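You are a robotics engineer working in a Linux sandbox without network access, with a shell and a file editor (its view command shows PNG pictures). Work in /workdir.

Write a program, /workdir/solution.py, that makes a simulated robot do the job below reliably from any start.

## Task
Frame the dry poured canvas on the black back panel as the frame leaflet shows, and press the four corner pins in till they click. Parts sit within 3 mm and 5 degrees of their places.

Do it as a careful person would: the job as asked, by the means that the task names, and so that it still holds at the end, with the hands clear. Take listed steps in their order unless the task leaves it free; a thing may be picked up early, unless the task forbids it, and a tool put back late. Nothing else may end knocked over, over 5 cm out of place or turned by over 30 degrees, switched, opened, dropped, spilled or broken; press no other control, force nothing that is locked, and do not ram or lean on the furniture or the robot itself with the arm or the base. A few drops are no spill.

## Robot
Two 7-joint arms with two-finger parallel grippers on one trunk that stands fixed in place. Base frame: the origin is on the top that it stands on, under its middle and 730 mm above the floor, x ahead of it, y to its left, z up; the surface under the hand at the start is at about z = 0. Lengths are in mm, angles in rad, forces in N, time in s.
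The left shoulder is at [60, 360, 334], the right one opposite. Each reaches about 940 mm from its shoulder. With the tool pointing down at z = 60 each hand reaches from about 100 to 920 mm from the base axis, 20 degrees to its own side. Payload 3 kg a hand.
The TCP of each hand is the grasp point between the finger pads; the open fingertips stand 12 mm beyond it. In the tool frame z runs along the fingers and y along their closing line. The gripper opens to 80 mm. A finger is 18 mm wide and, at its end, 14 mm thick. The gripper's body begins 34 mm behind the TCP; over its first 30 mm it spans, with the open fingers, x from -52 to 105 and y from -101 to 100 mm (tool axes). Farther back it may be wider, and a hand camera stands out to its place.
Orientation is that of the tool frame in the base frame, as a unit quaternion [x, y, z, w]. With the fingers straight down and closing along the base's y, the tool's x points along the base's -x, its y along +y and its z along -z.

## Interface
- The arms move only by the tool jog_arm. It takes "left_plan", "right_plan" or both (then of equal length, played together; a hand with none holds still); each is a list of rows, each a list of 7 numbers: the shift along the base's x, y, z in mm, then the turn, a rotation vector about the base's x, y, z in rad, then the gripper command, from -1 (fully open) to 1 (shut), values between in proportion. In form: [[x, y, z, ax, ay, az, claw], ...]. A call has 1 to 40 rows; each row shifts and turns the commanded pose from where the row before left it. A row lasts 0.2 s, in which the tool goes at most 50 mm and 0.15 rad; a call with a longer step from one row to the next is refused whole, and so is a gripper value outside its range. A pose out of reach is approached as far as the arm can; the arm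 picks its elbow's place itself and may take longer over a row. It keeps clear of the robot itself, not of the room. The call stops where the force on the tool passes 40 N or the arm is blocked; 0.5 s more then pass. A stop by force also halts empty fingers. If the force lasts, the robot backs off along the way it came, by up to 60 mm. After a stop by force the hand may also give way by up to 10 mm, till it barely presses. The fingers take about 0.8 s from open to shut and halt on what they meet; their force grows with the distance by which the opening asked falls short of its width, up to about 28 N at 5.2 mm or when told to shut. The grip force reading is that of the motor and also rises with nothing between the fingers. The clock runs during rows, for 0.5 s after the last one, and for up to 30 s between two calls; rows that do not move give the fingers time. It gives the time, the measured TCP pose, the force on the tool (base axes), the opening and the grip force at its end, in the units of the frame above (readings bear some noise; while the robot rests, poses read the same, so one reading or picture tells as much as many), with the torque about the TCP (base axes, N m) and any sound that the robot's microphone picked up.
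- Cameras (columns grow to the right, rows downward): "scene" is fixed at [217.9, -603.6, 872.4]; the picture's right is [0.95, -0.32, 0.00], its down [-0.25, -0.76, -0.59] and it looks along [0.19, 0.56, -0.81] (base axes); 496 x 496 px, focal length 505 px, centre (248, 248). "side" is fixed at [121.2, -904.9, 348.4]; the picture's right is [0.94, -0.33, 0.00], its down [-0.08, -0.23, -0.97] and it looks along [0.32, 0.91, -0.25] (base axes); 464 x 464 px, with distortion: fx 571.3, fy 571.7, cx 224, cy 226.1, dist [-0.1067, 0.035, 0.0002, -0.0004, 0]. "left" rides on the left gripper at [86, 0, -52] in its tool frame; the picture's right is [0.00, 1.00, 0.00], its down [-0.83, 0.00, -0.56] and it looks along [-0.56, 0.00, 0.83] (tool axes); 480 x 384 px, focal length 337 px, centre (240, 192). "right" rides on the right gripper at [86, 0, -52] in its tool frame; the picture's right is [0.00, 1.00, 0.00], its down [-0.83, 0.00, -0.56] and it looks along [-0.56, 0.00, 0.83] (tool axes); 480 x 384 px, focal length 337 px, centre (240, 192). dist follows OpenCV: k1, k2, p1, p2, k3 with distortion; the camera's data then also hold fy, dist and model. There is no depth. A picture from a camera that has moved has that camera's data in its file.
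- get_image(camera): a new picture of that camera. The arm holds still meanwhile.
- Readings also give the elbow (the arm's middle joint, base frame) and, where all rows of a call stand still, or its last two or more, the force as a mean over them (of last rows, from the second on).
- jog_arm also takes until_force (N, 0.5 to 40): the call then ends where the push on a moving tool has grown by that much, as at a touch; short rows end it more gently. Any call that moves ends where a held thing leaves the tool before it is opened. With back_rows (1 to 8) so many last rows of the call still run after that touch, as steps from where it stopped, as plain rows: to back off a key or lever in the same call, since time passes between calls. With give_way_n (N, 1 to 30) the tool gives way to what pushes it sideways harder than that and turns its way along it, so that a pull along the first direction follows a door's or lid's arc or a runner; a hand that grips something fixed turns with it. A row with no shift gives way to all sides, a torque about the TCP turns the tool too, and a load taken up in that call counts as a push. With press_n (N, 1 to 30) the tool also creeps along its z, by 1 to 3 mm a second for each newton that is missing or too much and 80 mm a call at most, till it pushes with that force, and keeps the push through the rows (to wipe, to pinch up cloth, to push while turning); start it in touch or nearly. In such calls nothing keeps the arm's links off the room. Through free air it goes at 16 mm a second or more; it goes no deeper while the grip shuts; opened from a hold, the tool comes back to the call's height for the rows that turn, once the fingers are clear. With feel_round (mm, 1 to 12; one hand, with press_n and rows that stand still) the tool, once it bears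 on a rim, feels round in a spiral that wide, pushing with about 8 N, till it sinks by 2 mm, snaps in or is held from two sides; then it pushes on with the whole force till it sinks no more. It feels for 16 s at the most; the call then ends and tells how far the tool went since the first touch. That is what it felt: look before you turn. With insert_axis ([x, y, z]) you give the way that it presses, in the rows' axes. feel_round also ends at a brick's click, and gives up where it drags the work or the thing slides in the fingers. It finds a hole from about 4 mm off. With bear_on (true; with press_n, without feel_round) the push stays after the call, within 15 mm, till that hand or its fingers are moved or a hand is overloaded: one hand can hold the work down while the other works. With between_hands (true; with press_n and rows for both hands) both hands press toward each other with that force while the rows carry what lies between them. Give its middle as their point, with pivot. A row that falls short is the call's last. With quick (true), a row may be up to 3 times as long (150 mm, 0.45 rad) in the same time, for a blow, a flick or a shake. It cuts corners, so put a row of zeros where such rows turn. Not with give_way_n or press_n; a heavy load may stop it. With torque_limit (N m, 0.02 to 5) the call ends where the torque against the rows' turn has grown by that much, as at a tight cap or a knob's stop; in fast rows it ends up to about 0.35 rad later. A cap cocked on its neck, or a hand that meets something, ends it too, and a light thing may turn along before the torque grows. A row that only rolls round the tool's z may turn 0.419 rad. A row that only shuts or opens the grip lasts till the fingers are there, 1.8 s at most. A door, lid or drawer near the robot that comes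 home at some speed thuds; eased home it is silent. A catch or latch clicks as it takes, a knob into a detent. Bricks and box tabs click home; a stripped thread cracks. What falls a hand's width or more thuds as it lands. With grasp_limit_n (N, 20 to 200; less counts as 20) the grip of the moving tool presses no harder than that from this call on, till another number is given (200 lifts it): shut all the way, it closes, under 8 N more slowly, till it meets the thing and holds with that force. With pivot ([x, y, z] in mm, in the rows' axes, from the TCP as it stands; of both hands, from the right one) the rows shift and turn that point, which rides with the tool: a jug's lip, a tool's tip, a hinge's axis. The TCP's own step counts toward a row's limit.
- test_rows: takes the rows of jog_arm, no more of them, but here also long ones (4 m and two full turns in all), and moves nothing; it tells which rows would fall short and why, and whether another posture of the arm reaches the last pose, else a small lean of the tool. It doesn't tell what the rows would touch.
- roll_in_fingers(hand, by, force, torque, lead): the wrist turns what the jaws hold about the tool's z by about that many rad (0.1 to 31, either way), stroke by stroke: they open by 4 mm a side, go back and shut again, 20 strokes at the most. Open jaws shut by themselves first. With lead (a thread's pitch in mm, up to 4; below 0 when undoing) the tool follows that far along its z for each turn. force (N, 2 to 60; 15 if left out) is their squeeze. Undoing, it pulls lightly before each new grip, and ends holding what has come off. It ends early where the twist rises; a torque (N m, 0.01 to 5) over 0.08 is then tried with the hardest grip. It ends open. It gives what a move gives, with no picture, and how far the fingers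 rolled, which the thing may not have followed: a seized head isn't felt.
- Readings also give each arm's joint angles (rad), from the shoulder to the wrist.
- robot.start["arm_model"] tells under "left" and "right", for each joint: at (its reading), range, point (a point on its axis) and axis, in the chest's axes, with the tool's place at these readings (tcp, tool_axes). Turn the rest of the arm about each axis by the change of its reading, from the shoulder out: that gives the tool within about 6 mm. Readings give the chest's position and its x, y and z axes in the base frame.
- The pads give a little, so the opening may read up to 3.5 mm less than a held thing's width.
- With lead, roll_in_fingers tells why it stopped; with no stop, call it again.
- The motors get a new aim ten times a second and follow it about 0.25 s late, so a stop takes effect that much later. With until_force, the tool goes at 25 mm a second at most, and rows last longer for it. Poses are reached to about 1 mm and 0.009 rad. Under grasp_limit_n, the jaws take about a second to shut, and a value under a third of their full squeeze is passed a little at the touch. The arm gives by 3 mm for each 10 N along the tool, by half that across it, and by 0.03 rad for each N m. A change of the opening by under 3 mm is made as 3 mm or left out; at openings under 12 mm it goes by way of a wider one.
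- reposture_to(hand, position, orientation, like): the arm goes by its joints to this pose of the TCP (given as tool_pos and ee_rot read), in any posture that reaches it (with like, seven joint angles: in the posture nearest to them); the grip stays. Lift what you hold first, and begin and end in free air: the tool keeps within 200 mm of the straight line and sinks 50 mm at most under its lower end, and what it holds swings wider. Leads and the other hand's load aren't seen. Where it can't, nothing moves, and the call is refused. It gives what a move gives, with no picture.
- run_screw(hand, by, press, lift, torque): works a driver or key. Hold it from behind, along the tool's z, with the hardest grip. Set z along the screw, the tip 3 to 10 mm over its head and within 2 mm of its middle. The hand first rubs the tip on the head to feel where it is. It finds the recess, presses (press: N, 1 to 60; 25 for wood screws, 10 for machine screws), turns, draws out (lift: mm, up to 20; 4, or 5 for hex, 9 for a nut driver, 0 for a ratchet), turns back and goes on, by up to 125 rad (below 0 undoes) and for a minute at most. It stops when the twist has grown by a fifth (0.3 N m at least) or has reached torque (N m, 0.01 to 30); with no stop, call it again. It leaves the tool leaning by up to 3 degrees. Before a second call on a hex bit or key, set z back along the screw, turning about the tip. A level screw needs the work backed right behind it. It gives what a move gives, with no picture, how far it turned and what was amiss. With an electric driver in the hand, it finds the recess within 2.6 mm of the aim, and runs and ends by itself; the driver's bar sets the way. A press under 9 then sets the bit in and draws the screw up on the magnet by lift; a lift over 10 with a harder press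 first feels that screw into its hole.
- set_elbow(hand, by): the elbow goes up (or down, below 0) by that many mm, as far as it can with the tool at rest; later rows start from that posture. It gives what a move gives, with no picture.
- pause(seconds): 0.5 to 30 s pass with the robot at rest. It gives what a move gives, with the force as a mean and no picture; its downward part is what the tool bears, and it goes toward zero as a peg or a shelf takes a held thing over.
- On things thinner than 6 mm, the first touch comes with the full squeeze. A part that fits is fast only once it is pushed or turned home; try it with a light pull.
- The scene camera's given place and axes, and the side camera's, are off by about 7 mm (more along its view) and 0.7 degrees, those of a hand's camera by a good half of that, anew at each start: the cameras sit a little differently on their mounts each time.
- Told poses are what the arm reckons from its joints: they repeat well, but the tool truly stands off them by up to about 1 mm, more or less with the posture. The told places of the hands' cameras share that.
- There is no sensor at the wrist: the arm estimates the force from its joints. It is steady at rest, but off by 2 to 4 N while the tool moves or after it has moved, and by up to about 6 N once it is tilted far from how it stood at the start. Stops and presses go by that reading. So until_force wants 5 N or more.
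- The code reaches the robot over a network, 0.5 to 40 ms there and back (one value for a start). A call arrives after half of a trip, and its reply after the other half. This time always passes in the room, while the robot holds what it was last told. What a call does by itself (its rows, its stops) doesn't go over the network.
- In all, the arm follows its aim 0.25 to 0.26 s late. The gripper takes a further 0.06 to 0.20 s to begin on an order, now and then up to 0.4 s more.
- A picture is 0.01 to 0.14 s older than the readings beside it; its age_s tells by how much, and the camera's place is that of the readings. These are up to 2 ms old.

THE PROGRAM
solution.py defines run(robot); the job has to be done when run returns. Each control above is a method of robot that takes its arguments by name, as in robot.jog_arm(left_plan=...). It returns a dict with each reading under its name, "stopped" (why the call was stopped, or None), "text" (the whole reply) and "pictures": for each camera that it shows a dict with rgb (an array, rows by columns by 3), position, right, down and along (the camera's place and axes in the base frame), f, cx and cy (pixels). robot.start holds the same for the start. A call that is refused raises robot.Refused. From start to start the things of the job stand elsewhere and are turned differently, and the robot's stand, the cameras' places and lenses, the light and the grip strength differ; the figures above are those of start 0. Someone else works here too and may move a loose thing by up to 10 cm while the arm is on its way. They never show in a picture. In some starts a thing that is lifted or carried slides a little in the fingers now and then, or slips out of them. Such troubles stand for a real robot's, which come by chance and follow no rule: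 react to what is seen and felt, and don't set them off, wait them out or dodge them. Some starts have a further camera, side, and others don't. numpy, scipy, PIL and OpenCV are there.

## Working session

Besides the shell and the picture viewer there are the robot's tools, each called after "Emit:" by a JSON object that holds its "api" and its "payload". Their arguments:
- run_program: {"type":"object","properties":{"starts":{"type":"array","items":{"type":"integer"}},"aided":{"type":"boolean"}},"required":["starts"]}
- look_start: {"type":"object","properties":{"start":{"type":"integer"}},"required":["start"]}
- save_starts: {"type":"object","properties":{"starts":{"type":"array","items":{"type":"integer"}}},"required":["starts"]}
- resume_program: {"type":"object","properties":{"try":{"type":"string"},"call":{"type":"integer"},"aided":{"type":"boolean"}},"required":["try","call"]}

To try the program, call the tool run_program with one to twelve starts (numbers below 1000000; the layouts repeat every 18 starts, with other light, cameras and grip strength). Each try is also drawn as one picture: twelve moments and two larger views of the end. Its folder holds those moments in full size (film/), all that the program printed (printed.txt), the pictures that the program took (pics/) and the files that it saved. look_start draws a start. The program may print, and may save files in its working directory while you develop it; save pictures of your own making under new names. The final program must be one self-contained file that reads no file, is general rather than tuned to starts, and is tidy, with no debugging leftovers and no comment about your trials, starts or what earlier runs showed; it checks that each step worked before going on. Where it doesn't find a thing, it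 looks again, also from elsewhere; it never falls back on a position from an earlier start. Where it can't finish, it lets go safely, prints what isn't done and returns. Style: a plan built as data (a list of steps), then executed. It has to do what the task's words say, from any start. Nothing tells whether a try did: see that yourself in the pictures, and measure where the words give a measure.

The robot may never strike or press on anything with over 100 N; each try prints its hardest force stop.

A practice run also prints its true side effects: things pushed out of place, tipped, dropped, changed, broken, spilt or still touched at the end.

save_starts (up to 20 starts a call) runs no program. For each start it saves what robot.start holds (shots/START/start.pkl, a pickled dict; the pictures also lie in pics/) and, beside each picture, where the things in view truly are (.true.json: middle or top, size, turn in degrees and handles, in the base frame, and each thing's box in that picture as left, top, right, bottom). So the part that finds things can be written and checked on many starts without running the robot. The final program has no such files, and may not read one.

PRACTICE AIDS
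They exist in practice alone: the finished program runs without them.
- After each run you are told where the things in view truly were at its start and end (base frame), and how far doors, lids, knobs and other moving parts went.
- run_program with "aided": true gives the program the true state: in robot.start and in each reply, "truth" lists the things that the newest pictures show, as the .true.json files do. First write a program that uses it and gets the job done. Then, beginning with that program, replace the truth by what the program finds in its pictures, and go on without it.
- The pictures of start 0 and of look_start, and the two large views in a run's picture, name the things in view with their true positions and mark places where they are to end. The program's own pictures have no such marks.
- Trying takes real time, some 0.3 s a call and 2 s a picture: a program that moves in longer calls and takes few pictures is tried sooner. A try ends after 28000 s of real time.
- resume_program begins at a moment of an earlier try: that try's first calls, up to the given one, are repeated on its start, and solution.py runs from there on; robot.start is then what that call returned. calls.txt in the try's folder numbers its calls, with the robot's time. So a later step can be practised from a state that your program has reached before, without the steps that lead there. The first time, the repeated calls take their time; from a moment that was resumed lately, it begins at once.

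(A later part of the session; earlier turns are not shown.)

```bash
cd /workdir && cat src/i_skills.py
```

```text
# ---------------------------------------------------------------------------------------------
# Looking closely.
# ---------------------------------------------------------------------------------------------

MOST_LOOKS = 20
LEVELS = (0, 12, 45)


def two_views(shop, arm, points, distance, boxes):
    """Two pictures of these points from different sides, each where the boxes hide few of them."""
    shop.make_way(arm)
    middle, relief = points.mean(0), shop.room_for(arm)
    poses = np.array([looking_at(middle, distance * k, yaw, pitch)
                      for k in (1, 1.3, 1.8) for yaw in range(0, 360, 20) for pitch in (-15, 5, 20, 34, 55)])
    eyes = clouds_at(poses, CAMERA_PLACE[None])[:, 0]
    sights = eyes - middle
    costs = summed(2 * np.log(np.linalg.norm(sights, axis=1) / distance),
                   lambda k: tightness(relief, clouds_at(poses[k], OPEN_HAND_SKIN), (10, 20), (25, 40)))
    costs = summed(hand_costs([arm], poses, relief, costs)[0],
                   lambda k: [4 * hidden(eye, points, boxes).mean() for eye in eyes[k]])
    arm.gap, views = FULL_OPENING, []
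    while len(views) < 2 and np.isfinite(costs.min()):
        turns = [np.linalg.norm(step_between(arm.aim, T)[3:]) for T in poses]
        k = np.argmin(costs + 0.3 * np.array(turns))
        costs[k] = np.inf
        if shop.within_reach(arm, poses[k]):
            views.append(shop.look(arm, poses[k]))
            costs += 5 * ramp(unit(sights) @ unit(sights[k]), 0.8, 0.95)
    return views


def close_views(shop, arm, shape, T, boxes):
    return two_views(shop, arm, apply(T, shape.core[::2]), 150 + 0.45 * max(shape.size), boxes)


def search(shop, shape):
    """Looks for the missing parts of a shape, each time where one is likeliest to lie unseen."""
    relief, boxes = shop.relief(), shop.scenery + shop.boxes()
    spots = apply(shop.bench, lattice((*np.ptp(SEARCHED, axis=1) / 2, 0), 15)[::1] + (*SEARCHED.mean(1), 0))
    spots[:, 2] = relief.under(spots) + 6
    spots = spots[spots[:, 2] < 80]
    odds = 0.02 + 0.1 * inside(spots, placed(shop.bench, BOARD.boxes), 40)
    for part in [part for part in shop.lost if part.shape is shape][-2:]:
        odds += np.exp(-(np.linalg.norm(spots - part.place, axis=1) / 130) ** 2)
    near = np.linalg.norm(spots[::7, None] - spots, axis=2) < 90
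    for _ in range(MOST_LOOKS):
        patch = near[np.argmax(near @ odds)]
        points = spots[patch][np.argsort(-odds[patch])[:60]]
        views = two_views(shop, shop.nearer_arm(points[0]), points, 270, boxes)
        if views:
            shop.sight_parts(views, LEVELS)
        if not shop.missing([shape]):
            return
        odds[patch] *= 0.5
        for view in views:
            odds[view.shows(spots, boxes) & (np.linalg.norm(view.project(spots) - view.centre, axis=1) < 170)] *= 0.35
    raise Stuck(f"a {shape.name} is nowhere to be seen")


def floor_of(shop, part):
    """The relief of what a loose part may rest on, or None for one that sits on pegs or in a hole."""
    if part.shape is PIN and part.T[2, 2] > 0.9 or misfit(shop, part) < 22:
        return None
    return shop.relief(*(other for other in shop.parts if other.place[2] >= part.place[2]))


def apart(shape, A, B):
    """How far any point of a shape is at pose A from where it is at pose B."""
    points = np.array([TIP, -TIP]) if shape is PIN else shape.skin
    return np.linalg.norm(apply(A, points) - apply(B, points), axis=1).max()


def nearest_seat(shop, part):
    return min(alike(part.shape, shop.bench @ np.array(SEATS[part.shape])), key=lambda S: apart(part.shape, S, part.T))


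def misfit(shop, part):
    return apart(part.shape, nearest_seat(shop, part), part.T)


def lose(shop, part, why, views=()):
    shop.forget(part)
    if views:
        shop.sight_parts(views, LEVELS)
    raise Trouble(f"a {part.shape.name} {why}")


def inspect(shop, arm, part):
    """Measures where a part is, from close by."""
    boxes = shop.scenery + shop.boxes(part)
    views = close_views(shop, arm, part.shape, part.T, boxes)
    score, seen = settled([(part.shape, part.T)], views, boxes, floor_of(shop, part))
    if score < 0.45:
        lose(shop, part, "is not where it was", views)
    part.T = seen.T


def last_look(shop, arm, part):
    """Measures once more, from just above it, where on the level a part is."""
    steep = abs(part.T[2, :3]) > 0.7
    score, T = fit(part.shape, part.T, [arm.look()], np.r_[3 * ~steep, 3 * steep], shop.scenery + shop.boxes(part), (12, 8, 5, 3, 2, 2))
    if score < 0.3 or math.dist(T[:3, 3], part.place) > 4:
        lose(shop, part, "has been moved")
    part.T = T


def look_at_load(shop, arm):
    """Measures how a part sits in the fingers. Gives the picture."""
    view, part = arm.look(), arm.load
    closing = abs(arm.hold[1, :3]) > 0.7
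    spread = np.r_[np.where(closing, 0.7, 2), np.where(closing, 4, 1.5)]
    anchors = [TIP, HEAD] if part.shape is PIN else [apply(inverse(arm.hold), 6 * UP)]
    score, T = fit(part.shape, arm.T @ arm.hold, [view], spread, shop.boxes(), (16, 12, 8, 5, 3, 2, 2), anchors=anchors)
    if score > 0.3:
        arm.hold = inverse(arm.T) @ T
    part.T = arm.T @ arm.hold
    return view


# ---------------------------------------------------------------------------------------------
# Taking parts and setting them down.
# ---------------------------------------------------------------------------------------------

def hover_over(shop, T, height):
    """The tool pose above T whose fingers are that far above all that is near them."""
    (room,) = shop.relief().headroom(finger_clouds(T[None], 0, 20), 2)
    return shift(z=max(height - room[0], height)) @ T


def take(shop, pick):
    arm, part, relief = pick.arm, pick.part, shop.relief(pick.part)
    gaps = [gap for gap in (8, 6, 4.5, 3.5)
            if relief.headroom(finger_clouds((part.T @ pick.grip)[None], pick.width, gap), 3)[0] > 0.7]
    arm.gap = pick.width + 2 * max(gaps, default=LEAST_GAP)
    shop.go(arm, hover_over(shop, part.T @ pick.grip, 20))
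    last_look(shop, arm, part)
    goal = part.T @ pick.grip
    arm.move(hover_over(shop, goal, 4), speed=8)
    if arm.touch(goal, 8, 3) and arm.T[2, 3] > goal[2, 3] + 1.2:
        raise Trouble(f"the fingers met something beside a {part.shape.name}")
    miss = apply(inverse(arm.T), goal[:3, 3]) * (1, 0, 1)
    arm.set_gap(0)
    (width,) = widths_across(part.shape, pick.square[None])
    if not width - 4 < arm.opening < pick.width + 2:
        raise Trouble(f"the fingers missed a {part.shape.name}")
    arm.load, arm.hold = part, shift(*miss) @ inverse(pick.square)
    arm.move(shift(z=12) @ arm.aim, speed=4)
    arm.move(shift(z=25) @ arm.aim, speed=8)
    look_at_load(shop, arm)


def let_go(shop, arm):
    part = arm.load
    part.T = arm.T @ arm.hold
    arm.load = None
    arm.set_gap(arm.opening + 1 + 2 * RELEASE_GAP)
    arm.move(hover_over(shop, arm.aim, 20), speed=8)
    return part


def best_landing(shop, arm, targets, most_drop):
    """The best of the target poses for what a hand holds, and how far above it to let go; or None."""
    part, grip = arm.load, inverse(arm.hold)
    costs, drops = landings([arm], part.shape, grip[None], np.array(targets), shop.relief(), most_drop)
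    for k in np.argsort(costs[0, 0])[:8]:
        if np.isfinite(costs[0, 0, k]) and shop.within_reach(arm, shift(z=drops[0, k]) @ targets[k] @ grip):
            return targets[k], drops[0, k]
    return None


def resting_places(shop, arm):
    """Poses on level ground, well clear of the frame, for what a hand holds, as (cost, pose)."""
    shape, relief = arm.load.shape, shop.relief()
    stances = alike(PIN, [LYING]) if shape is PIN else np.array([turn("x", roll) for roll in (0, 90, -90)])
    stance = stances[np.argmin((stances @ inverse(arm.hold))[:, 2, 2])]
    stance = shift(z=-apply(stance, shape.skin)[:, 2].min()) @ stance
    spots = [(x, y) for x in range(-210, 121, 30) for y in range(-350, 351, 25) if max(abs(x), abs(y)) > 170]
    targets = np.array([shop.bench @ shift(x, y) @ turn("z", yaw) @ stance for x, y in spots for yaw in range(0, 360, 45)])
    clouds = clouds_at(targets, shape.skin[::3])
    low, near, far = relief.under(clouds, -6).min(1), relief.under(clouds, 12).max(1), relief.under(clouds, 40).max(1)
    targets[:, 2, 3] += low
    level = (near - low < 1) & (low < BOARD_TOP + 1)
    costs = np.where(level, ramp(far - low, 0, 30) + ramp(abs(targets[:, 1, 3] - shop.bench[1, 3]), 200, 600), np.inf)
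    costs = summed(costs, lambda k: landings([arm], shape, inverse(arm.hold)[None], targets[k], relief, 3)[0][0, 0])
    return [(costs[k], targets[k]) for k in np.argsort(costs)[:np.isfinite(costs).sum()]]


def lay_down(shop, arm):
    """Lays what a hand holds where it is best to be taken again."""
    shape, options = arm.load.shape, []
    relief = Relief(shop.frame_before(shape), shop.relief())
    for cost, T in resting_places(shop, arm)[:90:3]:
        best = min((total for total, _ in options), default=np.inf)
        if best - cost < 1.2 + 0.2 * len(options) + 0.8 * (shape is not PIN):
            break
        if shop.within_reach(arm, T @ inverse(arm.hold)):
            most = min(best - cost, BY_THE_OTHER_HAND + BY_THE_TABLE)
            options.append((cost + pick_cost(shop.arms, Part(shape, T), shop.free_seats(shape), relief, most), T))
    if not options:
        raise Trouble(f"there is no room to lay down a {shape.name}")
    target = min(options, key=lambda option: option[0])[1]
    shop.go(arm, shift(z=20) @ target @ inverse(arm.hold))
    look_at_load(shop, arm)
    goal = target @ inverse(arm.hold)
    arm.move(shift(z=6) @ goal, speed=6)
    arm.touch(shift(z=-1) @ goal, 6)
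    let_go(shop, arm).T = target


def ways_out(shop, part, relief):
    """Shifts, roughly along its length, over which a part can slide; the most helpful first."""
    along = unit(part.T[:3, part.shape.long_axis] * (1, 1, 0))
    points, ways = apply(part.T, part.shape.skin), []
    around = np.concatenate([radius * circle(24)[0] for radius in (25, 50, 90, 130)])
    for angle, length in itertools.product((0, 20, -20, 180, 160, -160), (0, 20, 45, 75)):
        way = length * apply(turn("z", angle), along)
        (room,) = relief.headroom(points + np.linspace(0, 1, 16)[:, None, None] * way, 1)
        if length and room.min() > min(room[0], 0) - 2:
            moved = Part(part.shape, shift(*way) @ part.T)
            crowding = ramp(relief.under(moved.place + around), BOARD_TOP, 100).mean()
            ways.append((pick_cost(shop.arms, moved, [], relief, 12) + 10 * crowding + length / 100, way))
    return [way for _, way in sorted(ways, key=lambda pair: pair[0])]


def drag(shop, part):
    """Presses shut fingertips on a part that cannot be gripped, and draws it towards the open."""
    shape, relief, own = part.shape, shop.relief(part), Relief(part.boxes)
    spots = part.place + np.outer((-0.42, -0.25, 0, 0.25, 0.42), part.T[:3, shape.long_axis] * max(shape.size))
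    spots[:, 2] = own.under(spots, 1)
    frames = [shift(*spot) @ turn("z", yaw) for spot in spots for yaw in range(0, 360, 15)]
    poses = np.array([tips_at(frame, lean, 0) for frame in frames for lean in (-25, -15, 0, 20, 38)])
    on_top = own.headroom(finger_clouds(poses, 0, 0), 0)[0] > -2.5

    def costs_at(poses):
        (room,) = relief.headroom(finger_clouds(poses, 0, 0), 2)
        return hand_costs(shop.arms, poses, relief, np.where(on_top & (room > 2), 3 * (1 + poses[:, 2, 2]), np.inf))

    at_first = costs_at(poses)
    on_top &= np.isfinite(at_first.min(0))
    for way in ways_out(shop, part, relief):
        costs = at_first + costs_at(shift(*way / 2) @ poses) + costs_at(shift(*way) @ poses)
        for a, k in zip(*np.unravel_index(np.argsort(costs, None)[:6], costs.shape)):
            arm, spot = shop.arms[a], inverse(part.T) @ poses[k]
            if np.isfinite(costs[a, k]) and shop.within_reach(arm, poses[k]) and arm.reaches(shift(*way) @ poses[k]):
                arm.gap = 0
                shop.go(arm, hover_over(shop, poses[k], 20))
                last_look(shop, arm, part)
                arm.move(shift(z=5) @ part.T @ spot, speed=6)
                arm.touch(shift(z=-3) @ part.T @ spot, 6, 1.5)
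                arm.move(shift(*way) @ arm.aim, speed=3, exact=False, press_n=8, insert_axis=[0, 0, -1])
                part.T = shift(*way) @ part.T
                arm.move(hover_over(shop, arm.T, 20), speed=8)
                return
    raise Trouble(f"there is no way to take a {shape.name}")


def hand_over(shop, giver):
    """Passes a bar that is held by its top and bottom to the other hand, which takes its sides.
    Tells whether there was room for that."""
    taker, part, own = shop.other(giver), giver.load, inverse(giver.hold)
    taken = placed(own, HAND_BOXES + finger_boxes(0, 60))
    hand = np.concatenate([HAND_SKIN, skin(finger_boxes(0, 50), 6)])
    grips = [G for G, detour in zip(GRIPS[part.shape].square, GRIPS[part.shape].detours)
             if detour < BY_THE_OTHER_HAND and not any(inside(apply(G @ shift(z=z), hand), taken, 5).any() for z in (0, -20, -40))]
    ahead = 90 * giver.side * np.sign(own[0, 3])
    places = np.array([shift(x, 0, 300) @ turn("z", ahead + yaw) @ turn("x", math.copysign(roll, -own[1, 2]))
                       for x in (350, 420) for yaw in (-25, 0, 25) for roll in (35, 45, 55)])
    if not grips:
        return False
    costs = hand_costs([taker], (places[:, None] @ grips).reshape(-1, 4, 4), shop.relief()).reshape(len(places), -1)
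    costs += hand_costs([giver], places @ own, shop.relief()).T + [abs(G[0, 3]) / 60 + G[2, 3] / 10 for G in grips]
    if not np.isfinite(costs.min()):
        return False
    place, grip = (options[k] for options, k in zip((places, grips), np.unravel_index(costs.argmin(), costs.shape)))
    shop.go(giver, place @ own)
    look_at_load(shop, giver)
    goal, taker.gap = part.T @ grip, 45
    shop.travel(taker, shift(0, 110 * taker.side) @ goal @ shift(z=-40))
    if not taker.move(goal @ shift(z=-40), goal, speed=5, until_force=10):
        taker.set_gap(0)
    if abs(taker.opening - part.shape.size[1]) < 3:
        taker.load, taker.hold, giver.load = part, inverse(grip), None
    empty = giver if taker.load else taker
    empty.set_gap(55)
    empty.move(empty.aim @ shift(z=-40), shift(0, 110 * empty.side) @ empty.aim @ shift(z=-40), speed=10)
    shop.park(empty)
    if empty is taker:
        raise Trouble(f"a {part.shape.name} did not pass from hand to hand")
    look_at_load(shop, taker)
    return True


# ---------------------------------------------------------------------------------------------
# Putting parts in their seats.
# ---------------------------------------------------------------------------------------------

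def spiral(count, lengthwise, crosswise):
    """Level offsets that cover the ground evenly from the middle outwards, about so far apart."""
    k = np.arange(count)
    return np.sqrt(k / np.pi)[:, None] * np.c_[lengthwise * np.sin(2.4 * k), crosswise * np.cos(2.4 * k), 0 * k]


def feel_in(arm, goal, offsets, rim, depth, force):
    """Lowers what a hand holds at one offset after another, till it sinks past the height of a rim
    on its way down to a depth. Both are heights above the goal. Tells whether it did."""
    for offset in offsets:
        aim = shift(*offset) @ goal
        arm.move(shift(z=max(rim + 3 - (arm.aim - goal)[2, 3], 0)) @ arm.aim, shift(z=rim + 3) @ aim, speed=2)
        for _ in range(3):
            if not arm.touch(shift(z=depth) @ aim, force, 1.2) or (arm.T - goal)[2, 3] > rim - 0.8:
                break
        if (arm.T - goal)[2, 3] < (rim + depth) / 2:
            return True
    return False


def lower_pin(arm, target, drop):
    """Tells whether the pin went into its hole."""
    goal, rim = target @ inverse(arm.hold), FIRST_MEETS[PIN]
    offsets = apply(turn("z", heading(goal[:3, 1]) + 90), spiral(12, 2.9, 2.1))
    if not feel_in(arm, goal, offsets, rim, rim - 10, 6):
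        return False
    arm.touch(shift(z=drop + 1 - (arm.aim - goal)[2, 3]) @ arm.aim, 14, 2)
    return True


def levelled(T):
    """The pose of a bar that is stood upright on the middle line of its underside."""
    return shift(*apply(T, -17 * UP) + 17 * UP) @ turn("z", heading(T[:3, 0]))


def edge_in(arm, target):
    """An upper rail only just fits between the lower ones, so its far end goes in first and feels
    for its neighbour. Gives the target as that shows it to be, or None."""
    grip = inverse(arm.hold)
    frame = levelled(target) @ turn("z", 180 * (grip[0, 3] > 0))

    def at(x, z, dip):
        return frame @ shift(x + 80, 0, z - 17) @ turn("y", dip) @ shift(-80, 0, 17) @ inverse(frame) @ target @ grip

    arm.move(at(-5, 25, 4), speed=3)
    if arm.touch(at(-5, 13, 4), 8) or not arm.touch(at(6, 13, 4), 7, 0.4):
        return None
    x = frame[:3, 0] @ (arm.aim - at(0, 13, 4))[:3, 3]
    if arm.touch(at(x, 12, 0), 9, 1.5):
        return None
    return shift(*(x - 1.3) * frame[:3, 0]) @ target


def lower_bar(shop, arm, target, drop):
    """Tells whether the bar went onto its pegs."""
    shape, offsets = arm.load.shape, spiral(16, 1.8, 1.4)
    if shape is UPPER_RAIL:
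        target, offsets = edge_in(arm, target), spiral(10, 0.5, 1.7)
    if target is None:
        return False
    goal = target @ inverse(arm.hold)
    if not feel_in(arm, goal, apply(turn("z", heading(target[:3, 0])), offsets), PEG_HEIGHT, max(drop, 3), 9):
        return False
    arm.touch(shift(z=drop - 1.5 * (shape is SPACER) - (arm.aim - goal)[2, 3]) @ arm.aim, 9, 1.2)
    if shape in RAILS:
        upright = shift(*(arm.aim - goal)[:2, 3]) @ levelled(target) @ inverse(arm.hold)
        arm.set_gap(arm.opening + 4.5)
        arm.move(hover_over(shop, upright, 1), speed=1.5)
    return True


def seat(shop, arm):
    """Takes what a hand holds to a free seat, and lets go once it is felt to have gone in. Tells
    whether a seat was within the hand's reach."""
    part, shape = arm.load, arm.load.shape
    for _ in range(2):
        landing = best_landing(shop, arm, ways_in(shape, shop.free_seats(shape)), MOST_DROP[shape])
        if landing is None:
            return False
        shop.go(arm, shift(z=FIRST_MEETS[shape] + 20) @ landing[0] @ inverse(arm.hold))
        look_at_load(shop, arm)
        landing = best_landing(shop, arm, landing[:1], MOST_DROP[shape] + 0.5)
        if landing and (lower_pin(arm, *landing) if shape is PIN else lower_bar(shop, arm, *landing)):
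            let_go(shop, arm)
            part.T = shift(z=9 * (shape is PIN)) @ nearest_seat(shop, part)
            return True
        arm.move(shift(z=15) @ arm.aim, speed=3)
        look_at_load(shop, arm)
    raise Trouble(f"a {shape.name} does not go into its seat")


def press_pin(shop, pin):
    """Presses a pin home with shut fingertips, and feels how high its head then stands."""
    hole = nearest_seat(shop, pin)
    poses = np.array([tool_pose(apply(hole, FINGERTIP * UP - TIP), yaw) for yaw in range(0, 360, 30)])
    costs = hand_costs(shop.arms, poses, shop.relief(pin)) + [[arm is not shop.arm_at_work()] for arm in shop.arms]
    a, k = np.unravel_index(costs.argmin(), costs.shape)
    arm, home = shop.arms[a], poses[k]
    arm.gap = 0
    shop.go(arm, shift(z=45) @ home)
    shop.readings["heard"] = ""
    for force, speed in ((6, 3), (18, 1.5), (26, 1.5), (34, 1.5)):
        arm.touch(shift(z=-0.4 * force - 4) @ home, force, speed)
        proud = arm.T[2, 3] - home[2, 3]
        if proud < -4 or proud < 1.5 and force > 6 and "snap" in shop.readings["heard"]:
            break
    arm.move(shift(z=45) @ home, speed=10)
    if proud < -4:
        lose(shop, pin, "is not in its hole")
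    pin.T, pin.seated = shift(z=max(proud, 0)) @ hole, proud < 1.5


def lay_canvas(shop, canvas):
    """Squeezes the canvas between the open fingers of both hands and carries it onto the spacers."""
    T = shift(*canvas.place) @ turn("z", (heading(canvas.T[:3, 0]) + 45) % 90 - 45)
    sides = {arm: tool_pose((0, 90 * arm.side, 5.5), -90 * arm.side) for arm in shop.arms}
    for arm in shop.arms:
        arm.gap = FULL_OPENING
    shop.park(shop.right)
    shop.travel(shop.left, shift(z=45) @ T @ sides[shop.left])
    shop.travel(shop.right, shift(z=45) @ T @ sides[shop.right])
    last_look(shop, shop.right, canvas)
    T = shift(*canvas.place) @ turn("z", (heading(canvas.T[:3, 0]) + 45) % 90 - 45)
    if drive({arm: [T @ side] for arm, side in sides.items()}, 5, until_force=8):
        raise Trouble("the fingers met something beside the canvas")
    drive({arm: [arm.aim] * 10 for arm in shop.arms}, 5, exact=False, between_hands=True, press_n=15)
    span = math.dist(*(arm.T[:3, 3] for arm in shop.arms))
    if not 162 < span < 173:
        raise Trouble("the hands missed the canvas")
    across = T[:3, 1]
    T = shift(*across * (across @ (sum(arm.T[:3, 3] for arm in shop.arms) / 2 - T[:3, 3]))) @ T
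    holds = {arm: inverse(T) @ arm.aim for arm in shop.arms}
    (home,) = shop.free_seats(CANVAS)

    def carry(*poses, speed, **options):
        return drive({arm: [P @ hold for P in poses] for arm, hold in holds.items()}, speed, **options)

    lift = 88 - T[2, 3]
    carry(shift(z=10) @ T, speed=3)
    carry(shift(z=lift) @ T, shift(z=88 - home[2, 3]) @ home, shift(z=14) @ home, speed=10)
    views = [arm.look() for arm in shop.arms]
    score, seen = fit(CANVAS, shift(z=14) @ home, views, (4, 4, 2, 2, 2, 2))
    if score > 0.35:
        holds = {arm: inverse(shift(*seen[:2, 3], home[2, 3] + 14) @ turn("z", heading(seen[:3, 0]))) @ arm.aim for arm in shop.arms}
    carry(shift(z=11) @ home, speed=2)
    carry(shift(z=-3) @ home, speed=1.5, until_force=8)
    drive({arm: [shift(0, 8 * arm.side) @ arm.aim, shift(0, 8 * arm.side, 60) @ arm.aim] for arm in shop.arms}, 8)
    canvas.T = home
    for arm in shop.arms:
        shop.park(arm)
```

```bash
cd /workdir && cat src/k_job.py exp/rec.py exp/t2.py; cat ev.sh lq.sh; cat dev.py
```

```text
# ---------------------------------------------------------------------------------------------
# The job.
# ---------------------------------------------------------------------------------------------

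SPARE_TRIES = 8


def picks_of(shop, part, to_seat):
    return picks_for(shop.arms, part, shop.free_seats(part.shape) if to_seat else [], shop.relief(part))


def move(shop, part, to_seat):
    """Takes a part to a free seat if that is wanted and can be done, or else to a better place."""
    picks = itertools.islice(picks_of(shop, part, to_seat), 40)
    pick = next((pick for pick in picks if shop.within_reach(pick.arm, part.T @ pick.grip)), None)
    if pick is None:
        return drag(shop, part)
    take(shop, pick)
    if to_seat and pick.detour < BY_THE_TABLE and seat(shop, pick.arm):
        return
    handed = pick.detour >= BY_THE_OTHER_HAND and hand_over(shop, pick.arm)
    lay_down(shop, shop.other(pick.arm) if handed else pick.arm)


def sits(shop, part):
    """Whether a part lies flat in a seat. A bar that is down so far can only be on its pegs."""
    ends = [(s * part.shape.size[0] / 2, 0, 0) for s in BOTH]
    off = apply(part.T, ends) - apply(nearest_seat(shop, part), ends)
    if part.shape is CANVAS:
        return misfit(shop, part) < 4.5 and np.linalg.norm(off.mean(0)[:2]) < 2.3
    return part.shape is not PIN and misfit(shop, part) < 7 and abs(off[:, 2]).max() < 3


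def on_panel(shop, part):
    return inside(apply(part.T, part.shape.skin), [box((-100, 100), (-100, 100), (PANEL_TOP, 200), shop.bench)]).any()


def in_hole(shop, pin):
    return pin.T[2, 2] > 0.97 and any(math.dist(S[:2, 3], pin.place[:2]) < 4 for S in shop.free_seats(PIN))


def next_part(shop, shape):
    """The part to deal with next, and the arm for it. What lies on the panel comes first."""
    loose = [part for part in shop.parts if not part.seated]
    for part in loose:
        if part.shape is shape and (misfit(shop, part) < 12 or shape is PIN and in_hole(shop, part)):
            return part, shop.arm_at_work()
    parts = [part for part in loose if on_panel(shop, part)] or [part for part in loose if part.shape is shape]
    picks = [pick for part in parts if part.shape in GRIPS
             for pick in itertools.islice(picks_of(shop, part, part.shape is shape), 1)]
    if picks:
        pick = min(picks, key=lambda pick: pick.cost)
        return pick.part, pick.arm
    return parts[0], shop.nearer_arm(parts[0].place)


def advance(shop, shape):
    """Looks at one part, and does what brings the parts of this shape nearer to their seats."""
    if shop.missing([shape]):
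        search(shop, shape)
    part, arm = next_part(shop, shape)
    if part.shape is PIN is shape and in_hole(shop, part):
        return press_pin(shop, part)
    inspect(shop, arm, part)
    if part.shape is shape and sits(shop, part):
        part.T, part.seated = shift(*part.place[:2], nearest_seat(shop, part)[2, 3]) @ turn("z", heading(part.T[:3, 0])), True
    elif part.shape is CANVAS:
        lay_canvas(shop, part)
    else:
        move(shop, part, part.shape is shape)


def recover(shop):
    """Brings the hands, empty, up out of whatever went wrong."""
    shop.arm_at_work().shunned.append(shop.arm_at_work().goal)
    for arm in shop.arms:
        if arm.load and arm.opening < 1.5:
            arm.load.T = arm.T @ arm.hold
            shop.forget(arm.load)
            arm.load = None
        if arm.load:
            arm.move(shift(z=20) @ arm.aim, speed=6, exact=False)
            lay_down(shop, arm)
        elif arm.T[2, 3] < 120:
            arm.set_gap(min(max(arm.gap, arm.opening + 2 * RELEASE_GAP), FULL_OPENING))
            arm.move(hover_over(shop, arm.aim, 20), speed=8)


def persist(shop, action, done, tries):
    """Repeats an action till something is done, and recovers from each trouble on the way."""
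    troubled = any(arm.load for arm in shop.arms)
    for _ in range(tries):
        try:
            if troubled:
                recover(shop)
            troubled = False
            if done():
                return
            action()
        except Trouble as trouble:
            print(f"Trying again: {trouble}.")
            troubled = True
    if troubled or not done():
        raise Stuck("it was tried too often")


def assemble(shop, shape):
    persist(shop, lambda: advance(shop, shape), lambda: not shop.free_seats(shape), 4 * len(SEATS[shape]) + SPARE_TRIES)


def boxed_in(shop):
    """A pin that will be much harder to take once the frame stands, with the arm for it; or None."""
    others = [part for part in shop.parts if part.shape is not PIN]
    for pin in shop.parts:
        if pin.shape is PIN and abs(apply(inverse(shop.bench), pin.place)).max() < 190:
            later = pick_cost(shop.arms, pin, shop.free_seats(PIN), Relief(shop.frame_before(PIN), shop.relief(pin, *others)), 14)
            for pick in picks_for(shop.arms, pin, [], shop.relief(pin), later - 1):
                return pin, pick.arm
    return None


def free_pins(shop):
    """Moves those pins into the open that the frame would box in."""
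    def free_one():
        pin, arm = boxed_in(shop)
        inspect(shop, arm, pin)
        move(shop, pin, False)

    with contextlib.suppress(Stuck):
        persist(shop, free_one, lambda: not boxed_in(shop), 7)


def clear_hands(shop):
    persist(shop, lambda: [shop.park(arm) for arm in shop.arms], lambda: all(arm.parked for arm in shop.arms), 4)


def give_up(shop):
    """Sets down whatever the hands hold, and takes them clear."""
    with contextlib.suppress(Trouble):
        recover(shop)
    for arm in shop.arms:
        with contextlib.suppress(Trouble):
            if arm.load:
                arm.touch(shift(z=FINGERTIP - arm.aim[2, 3]) @ arm.aim, 6, 5)
                let_go(shop, arm)
            shop.park(arm)


Step = collections.namedtuple("Step", "words action arguments")

PLAN = [
    Step("find the back panel and the parts", survey, ()),
    Step("set the two spacers on their pegs", assemble, (SPACER,)),
    Step("lay the canvas on the spacers", assemble, (CANVAS,)),
    Step("move pins out of the frame's way", free_pins, ()),
    Step("set the two lower rails on their pegs", assemble, (LOWER_RAIL,)),
    Step("set the two upper rails across them", assemble, (UPPER_RAIL,)),
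    Step("press the four corner pins in", assemble, (PIN,)),
    Step("take the hands clear", clear_hands, ()),
]


def run(robot):
    shop = Shop(robot)
    for number, step in enumerate(PLAN):
        try:
            step.action(shop, *step.arguments)
        except (Trouble, Stuck) as trouble:
            give_up(shop)
            print(f"Giving up: {trouble}. Not done: {'; '.join(step.words for step in PLAN[number:])}.")
            return
    print("The canvas is framed.")


import pickle, time, traceback, sys
class Rec:
    """dev only: logs every call, keeps every picture"""
    def __init__(s, robot):
        s.r=robot; s.start=robot.start; s.Refused=robot.Refused; s.st=dict(robot.start); s.views=[]; s.n=0; s.troubles=0; s.hp=None; s.log=open('log.txt','w'); s.t0=time.time()
        global REC; REC=s
    def p(s,*a): print(f'[{s.n}]',*a,file=s.log,flush=True)
    def who(s):
        f=sys._getframe(2); names=[]
        while f and f.f_code.co_name not in('run','real_run'):
            if f.f_code.co_name not in('drive','move','<listcomp>','<lambda>','<genexpr>','<dictcomp>','g','act','persist','assemble','advance','go','travel','look'): names.append(f.f_code.co_name)
            f=f.f_back
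        return '/'.join(names[::-1])
    def __getattr__(s,name):
        def call(**k):
            s.n+=1; who=s.who()
            if time.time()-s.t0>globals().get('BUDGET',2700): raise Exception('dev: out of time')
            try: r=getattr(s.r,name)(**k)
            except s.Refused as e: s.n-=1; s.p(name,who,'REFUSED',e,np.round(k.get('position',0)),np.round(k.get('like',0),2)); raise
            if name=='get_image':
                h=k['camera']; pic=dict(r['pictures'][h]); pic['rgb']=np.asarray(pic['rgb'],np.uint8)
                s.views.append(dict(tag=who,n=s.n,hand=h,pic=pic,state={a:b for a,b in s.st.items() if a not in('text','pictures','truth','arm_model')},truth=r.get('truth')))
                s.p('picture',len(s.views)-1,who,h)
            elif name=='test_rows': s.p('test',who,r['text'][:300].replace('\n',' '))
            else:
                s.st.update(r); hs=[h for h in('left','right') if h+'_plan' in k or k.get('hand')==h]
                snd=['# HEARD '+str(r['heard'])] if 'heard' in r else []
                hp=r.get('hardest press of base, trunk or arm so far')
                if hp!=s.hp: snd.append('# HARDEST %s'%hp); s.hp=hp
                f=lambda v,d=1:' '.join(f'{x:.{d}f}' for x in v)
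                s.p(name[:3],who,{a:b for a,b in k.items() if a in('until_force','press_n','feel_round')} or '','t=%.0f'%r['t'],*[f"{h[0].upper()}{len(k.get(h+'_plan',[]))} p({f(r[h+'_tool_pos'])}) F({f(r[h+'_contact_force'])}) w{r[h+'_gripper_width']} q({f(r[h+'_joint angles'],1)}) e({f(r[h+'_elbow'],0)})" for h in hs],*snd,r['stopped'] or '')
            return r
        return call
    def save(s,**k): pickle.dump(dict(views=s.views,start=s.start,**k),open('out.pkl','wb'))
def note(*a): REC.p('#',*a)
np.set_printoptions(precision=1,suppress=True,linewidth=200)
import functools
def truth_of(part_shape,place):
    N={'spacer':'canvas spacer','lower rail':'lower frame rail','upper rail':'upper frame rail','pin':'corner pin','canvas':'dry poured canvas'}
    tr=[t for t in (REC.views[-1]['truth'] or []) if t['name']==N.get(part_shape.name)]
    if not tr: return ''
    t=min(tr,key=lambda t:math.dist(t['centre'],place)); return 'true-est %s tilt %s'%(np.array(t['centre'])-place,t.get('tilt'))
def deg(T): return untwist(T)*[1,1,1,57.3,57.3,57.3]
def wrap(name,after=None,before=None):
    f=globals()[name]
    def g(*a,**k):
        if before: before(*a,**k)
        r=f(*a,**k)
        if after: after(r,sys._getframe(1).f_code.co_name,*a,**k)
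        return r
    globals()[name]=g
def _fit(r,who,shape,T,*a,**k):
    if who in('last_look','look_at_load','lay_canvas','watch'): note(who,shape.name,'%.2f'%r[0],deg(inverse(T)@r[1]),truth_of(shape,r[1][:3,3]))
wrap('fit',_fit)
def _low(r,who,*a): note('LOWERED',r,'drop %.1f'%a[-1])
wrap('lower_bar',_low); wrap('lower_pin',_low)
wrap('edge_in',lambda r,who,arm,t:note('EDGE',r if r is None else (r-t)[:3,3]))
_feel=feel_in
def feel_in(arm,goal,offsets,*a):
    seen=[]
    def gen():
        for o in offsets:
            yield o
            seen.append(round(float((arm.T-goal)[2,3]),1))
    r=_feel(arm,goal,gen(),*a); note('FELT',arm.load.shape.name,r,seen,'end',(arm.T-goal)[:3,3],'depth %.1f'%a[1]); return r
def _settled(r,who,g,*a):
    if who=='inspect': note('inspect',g[0][0].name,'%.2f'%r[0],deg(inverse(g[0][1])@r[1].T),truth_of(g[0][0],r[1].place),'at',apply(inverse(SHOP.bench),r[1].place),'misfit %.1f'%misfit(SHOP,r[1]))
wrap('settled',_settled)
def _sighted(r,who,*a):
    for s,p in r: note('sighted',p.shape.name,'%.2f'%s,apply(inverse(SHOP.bench),p.place),'up %.2f'%p.T[2,2],'level',a[-1])
wrap('sighted',_sighted)
def desc(p):
    G=p.square; skew=math.degrees(np.linalg.norm(step_between(G,p.grip)[3:]))
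    if p.part.shape is PIN: d='l%d%s'%(round(math.degrees(math.asin(-G[2,2]))),'' if G[2,0]<1e-6 else 'f')+('E' if abs(G[2,1])>.5 else 's' if apply(G,(0,0,8))[2]<12 else '')
    else: d='o%d/p%d'%(apply(G,(0,0,12))[0],round(math.degrees(math.asin(G[0,2]))))
    return '%s %s %s%.1f(%s k%d d%.1f)'%(p.part.shape.name,apply(inverse(SHOP.bench),p.part.place),p.arm.name[0].upper(),p.cost,d,round(skew),p.detour)
wrap('take',before=lambda shop,pick:note('PICK',desc(pick)))
wrap('best_landing',lambda r,who,*a:r or note('NO LANDING'))
wrap('ways_out',lambda r,who,shop,part,rel:note('DRAG',part.shape.name,apply(inverse(shop.bench),part.place),[w[:2].round() for w in r[:3]]))
wrap('hand_over',lambda r,*a:note('HANDOVER',r))
wrap('let_go',lambda r,who,*a:who=='lay_down' and note('LAID',apply(inverse(SHOP.bench),r.place)))
STATES={}
def keep(shop,*a):
    STATES[REC.n]=dict(bench=shop.bench,scenery=shop.scenery,parts=[(p.shape.name,p.T,p.seated) for p in shop.parts],lost=[(p.shape.name,p.T) for p in shop.lost],lens=[(a.lens.error,a.lens.board_tints) for a in shop.arms],gaps=[a.gap for a in shop.arms],model=shop.readings['arm_model'],step=STEP)
    pickle.dump(STATES,open('states.pkl','wb')); note('STATE',*[x.name for x in a],'cpu %.0f real %.0f'%(time.process_time(),time.time()-REC.t0))
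wrap('advance',before=keep); wrap('free_pins',before=keep)
_print=print
def print(*a,**k):
    if 'file' in k: return _print(*a,**k)
    note('SAYS',*a); REC.troubles+=1
    if REC.troubles>globals().get('TROUBLES',7): raise Exception('dev: too many troubles')
    if not a[0].startswith('Trying'): _print(*a)
_Shop=Shop
RESUME=globals().get('RESUME')
def Shop(robot):
    global SHOP
    if RESUME:
        s=RESUME; robot.start=dict(robot.start,arm_model=s['model']); robot.start.setdefault('chest position',[0,0,333.9])
    SHOP=shop=_Shop(robot)
    if RESUME:
        S={x.name:x for x in SEATS}; shop.bench=s['bench']; shop.scenery=s['scenery']; shop.ground=Relief(shop.scenery+placed(shop.bench,LAUNDRY+WALLS))
        for k,T,seated in s['parts']: shop.parts.append(Part(S[k],T)); shop.parts[-1].seated=seated
        shop.lost=[Part(S[k],T) for k,T in s['lost']]
        for a,l,g in zip(shop.arms,s['lens'],s['gaps']): a.lens.error,a.lens.board_tints=l; a.gap=g
    return shop
def _step(k,st):
    def act(shop,*a):
        global STEP; STEP=k
        if RESUME and k<RESUME['step'] or k>globals().get('LAST',99): return
        st.action(shop,*a)
    return st._replace(action=act)
PLAN=[_step(k,st._replace(action=globals()[st.action.__name__] if st.action.__name__=='free_pins' else st.action)) for k,st in enumerate(PLAN)]
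real_run=run
def run(robot):
    R=Rec(robot)
    try: real_run(R)
    except Exception as e: _print(e if str(e).startswith('dev:') else traceback.format_exc()[-900:])
    note('END cpu %.0f real %.0f'%(time.process_time(),time.time()-REC.t0)); R.save()
#!/bin/bash
# ev.sh run from to : events only
W=400 ./lg.sh "$@" | grep -E "^\[[0-9]+\] # (${G:-PICK|FELT|EDGE|NO LAND|LAID|SAYS|DRAG|HANDOVER|sighted})|HARDEST|REFUSED" | sed -E 's/ \((left|right) hand\)://; s/ true-est / te/; s/\] # /] /; s/ (jog|rep) (\S+) .*# HARDEST/ \2 HARDEST/' | cut -c1-${W:-150}
#!/bin/bash
# lq.sh start from to : log with joints
d=$1; [ -d "$d" ] || d=$(ls -d runs/*start$1*/ | tail -1)
awk -v a=${2:-0} -v b=${3:-99999} '{n=substr($1,2)+0; if(n>=a&&n<=b)print}' $d/log.txt | grep -vE '\] picture|every row is in reach|STATE' | sed -E 's/ e\([^)]*\)//; s/ t=[0-9]+//; s/  +/ /g; s/inspect\/close_views\/two_views/insp/; s/; the commanded.*//; s/the force on the tool changed.*/TOUCH/; s/ \((left|right) hand\)//; s/true-est /te/' | cut -c1-${W:-170}
import pickle, glob, sys, os, time
for f in sorted(glob.glob('/workdir/src/[a-y]_*.py')):
    exec(compile(open(f).read(), f, 'exec'))
from PIL import Image
np.set_printoptions(precision=1,suppress=True,linewidth=200)
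def overlay(view, items, scale=2, crop=None, boxes=()):
    im=cv2.resize(view.rgb.astype(np.uint8),None,fx=scale,fy=scale,interpolation=cv2.INTER_CUBIC)
    allp=[]
    for shape,T in items:
        at,px,n,_=view.drawn(shape,T,boxes); allp.append(px)
        for p in px: cv2.circle(im,tuple(np.round(((p+0.5)*scale-0.5)*16).astype(int)),12,(0,255,255),-1,cv2.LINE_AA,4)
    if crop is not None:
        c=np.concatenate(allp); c=(c.min(0)+c.max(0))/2*scale if len(c) else view.centre*scale
        im=cv2.getRectSubPix(im,crop,tuple(map(float,c)))
    return im[::-1,::-1]
def sheet(ims,out,cols):
    h=max(i.shape[0] for i in ims); w=max(i.shape[1] for i in ims)
    W=np.zeros((h*((len(ims)+cols-1)//cols),w*cols,3),np.uint8)
    for j,i in enumerate(ims): W[j//cols*h:j//cols*h+i.shape[0],j%cols*w:j%cols*w+i.shape[1]]=i
    Image.fromarray(W).save(out)
def load(run):
    D=pickle.load(open(run+'/out.pkl','rb')); V=[]; L={'left':Lens(),'right':Lens()}
    for v in D['views']:
        h=v['hand']; s=v['state']; T=pose(Rotation.from_quat(s[h+'_ee_rot']).as_matrix(),s[h+'_tool_pos'])
        w=View(v['pic'],L[h],finger_blinds(T,s[h+'_gripper_width'])); w.tool=T; w.tag=v['tag']; w.truth=v['truth']; w.state=s; w.hand=h; V.append(w)
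    return V
def truths(V):
    return list({(t['name'],*t['centre']):t for v in V for t in v.truth}.values())
NAMES={'spacer':'canvas spacer','lower rail':'lower frame rail','upper rail':'upper frame rail','pin':'corner pin','canvas':'dry poured canvas'}
class Fake:
    def __init__(s,start): s.start=start
def world(n):
    D=pickle.load(open(f'/workdir/worlds/{n}.pkl','rb')); shop=Shop(Fake(D['start'])); shop.bench=D['bench']; shop.furnish(placed(D['leaflet'],LEAFLET.boxes))
    S={s.name:s for s in SEATS}; shop.parts=[Part(S[k],T) for k,T in D['parts']]; return shop
def loaded(run):
    """views with calibrated lenses, and the states"""
    run=run if os.path.isdir(str(run)) else sorted(glob.glob(f'/workdir/runs/*start{run}'))[-1]
    V=load(run); S=pickle.load(open(run+'/states.pkl','rb')); s=S[min(S)]
    for v,d in zip(V,pickle.load(open(run+'/out.pkl','rb'))['views']): v.n=d['n']; v.lens.error,v.lens.board_tints=s['lens'][v.hand=='left']
    return {v.n:v for v in V},S
def deg(T): return untwist(T)*[1,1,1,57.3,57.3,57.3]
def state(run,n):
    run=run if os.path.isdir(str(run)) else sorted(glob.glob(f'/workdir/runs/*start{run}'))[-1]
    S=pickle.load(open(run+'/states.pkl','rb')); s=S[max(k for k in S if k<=n)]
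    D=pickle.load(open('/workdir/worlds/0.pkl','rb')); shop=Shop(Fake(dict(D['start'],arm_model=s['model'])))
    N={x.name:x for x in SEATS}; shop.bench=s['bench']; shop.scenery=s['scenery']; shop.ground=Relief(shop.scenery+placed(shop.bench,LAUNDRY+WALLS))
    for k,T,seated in s['parts']: shop.parts.append(Part(N[k],T)); shop.parts[-1].seated=seated
    return shop
def desc(p):
    G=p.square; skew=math.degrees(np.linalg.norm(step_between(G,p.grip)[3:]))
    if p.part.shape is PIN: d='l%d%s'%(round(math.degrees(math.asin(-G[2,2]))),'' if G[2,0]<1e-6 else 'f')+('E' if abs(G[2,1])>.5 else 's' if apply(G,(0,0,8))[2]<12 else '')
    else: d='o%d/p%d'%(apply(G,(0,0,12))[0],round(math.degrees(math.asin(G[0,2]))))
    return '%s%.1f(%s k%d d%.1f)'%(p.arm.name[0].upper(),p.cost,d,round(skew),p.detour)
```

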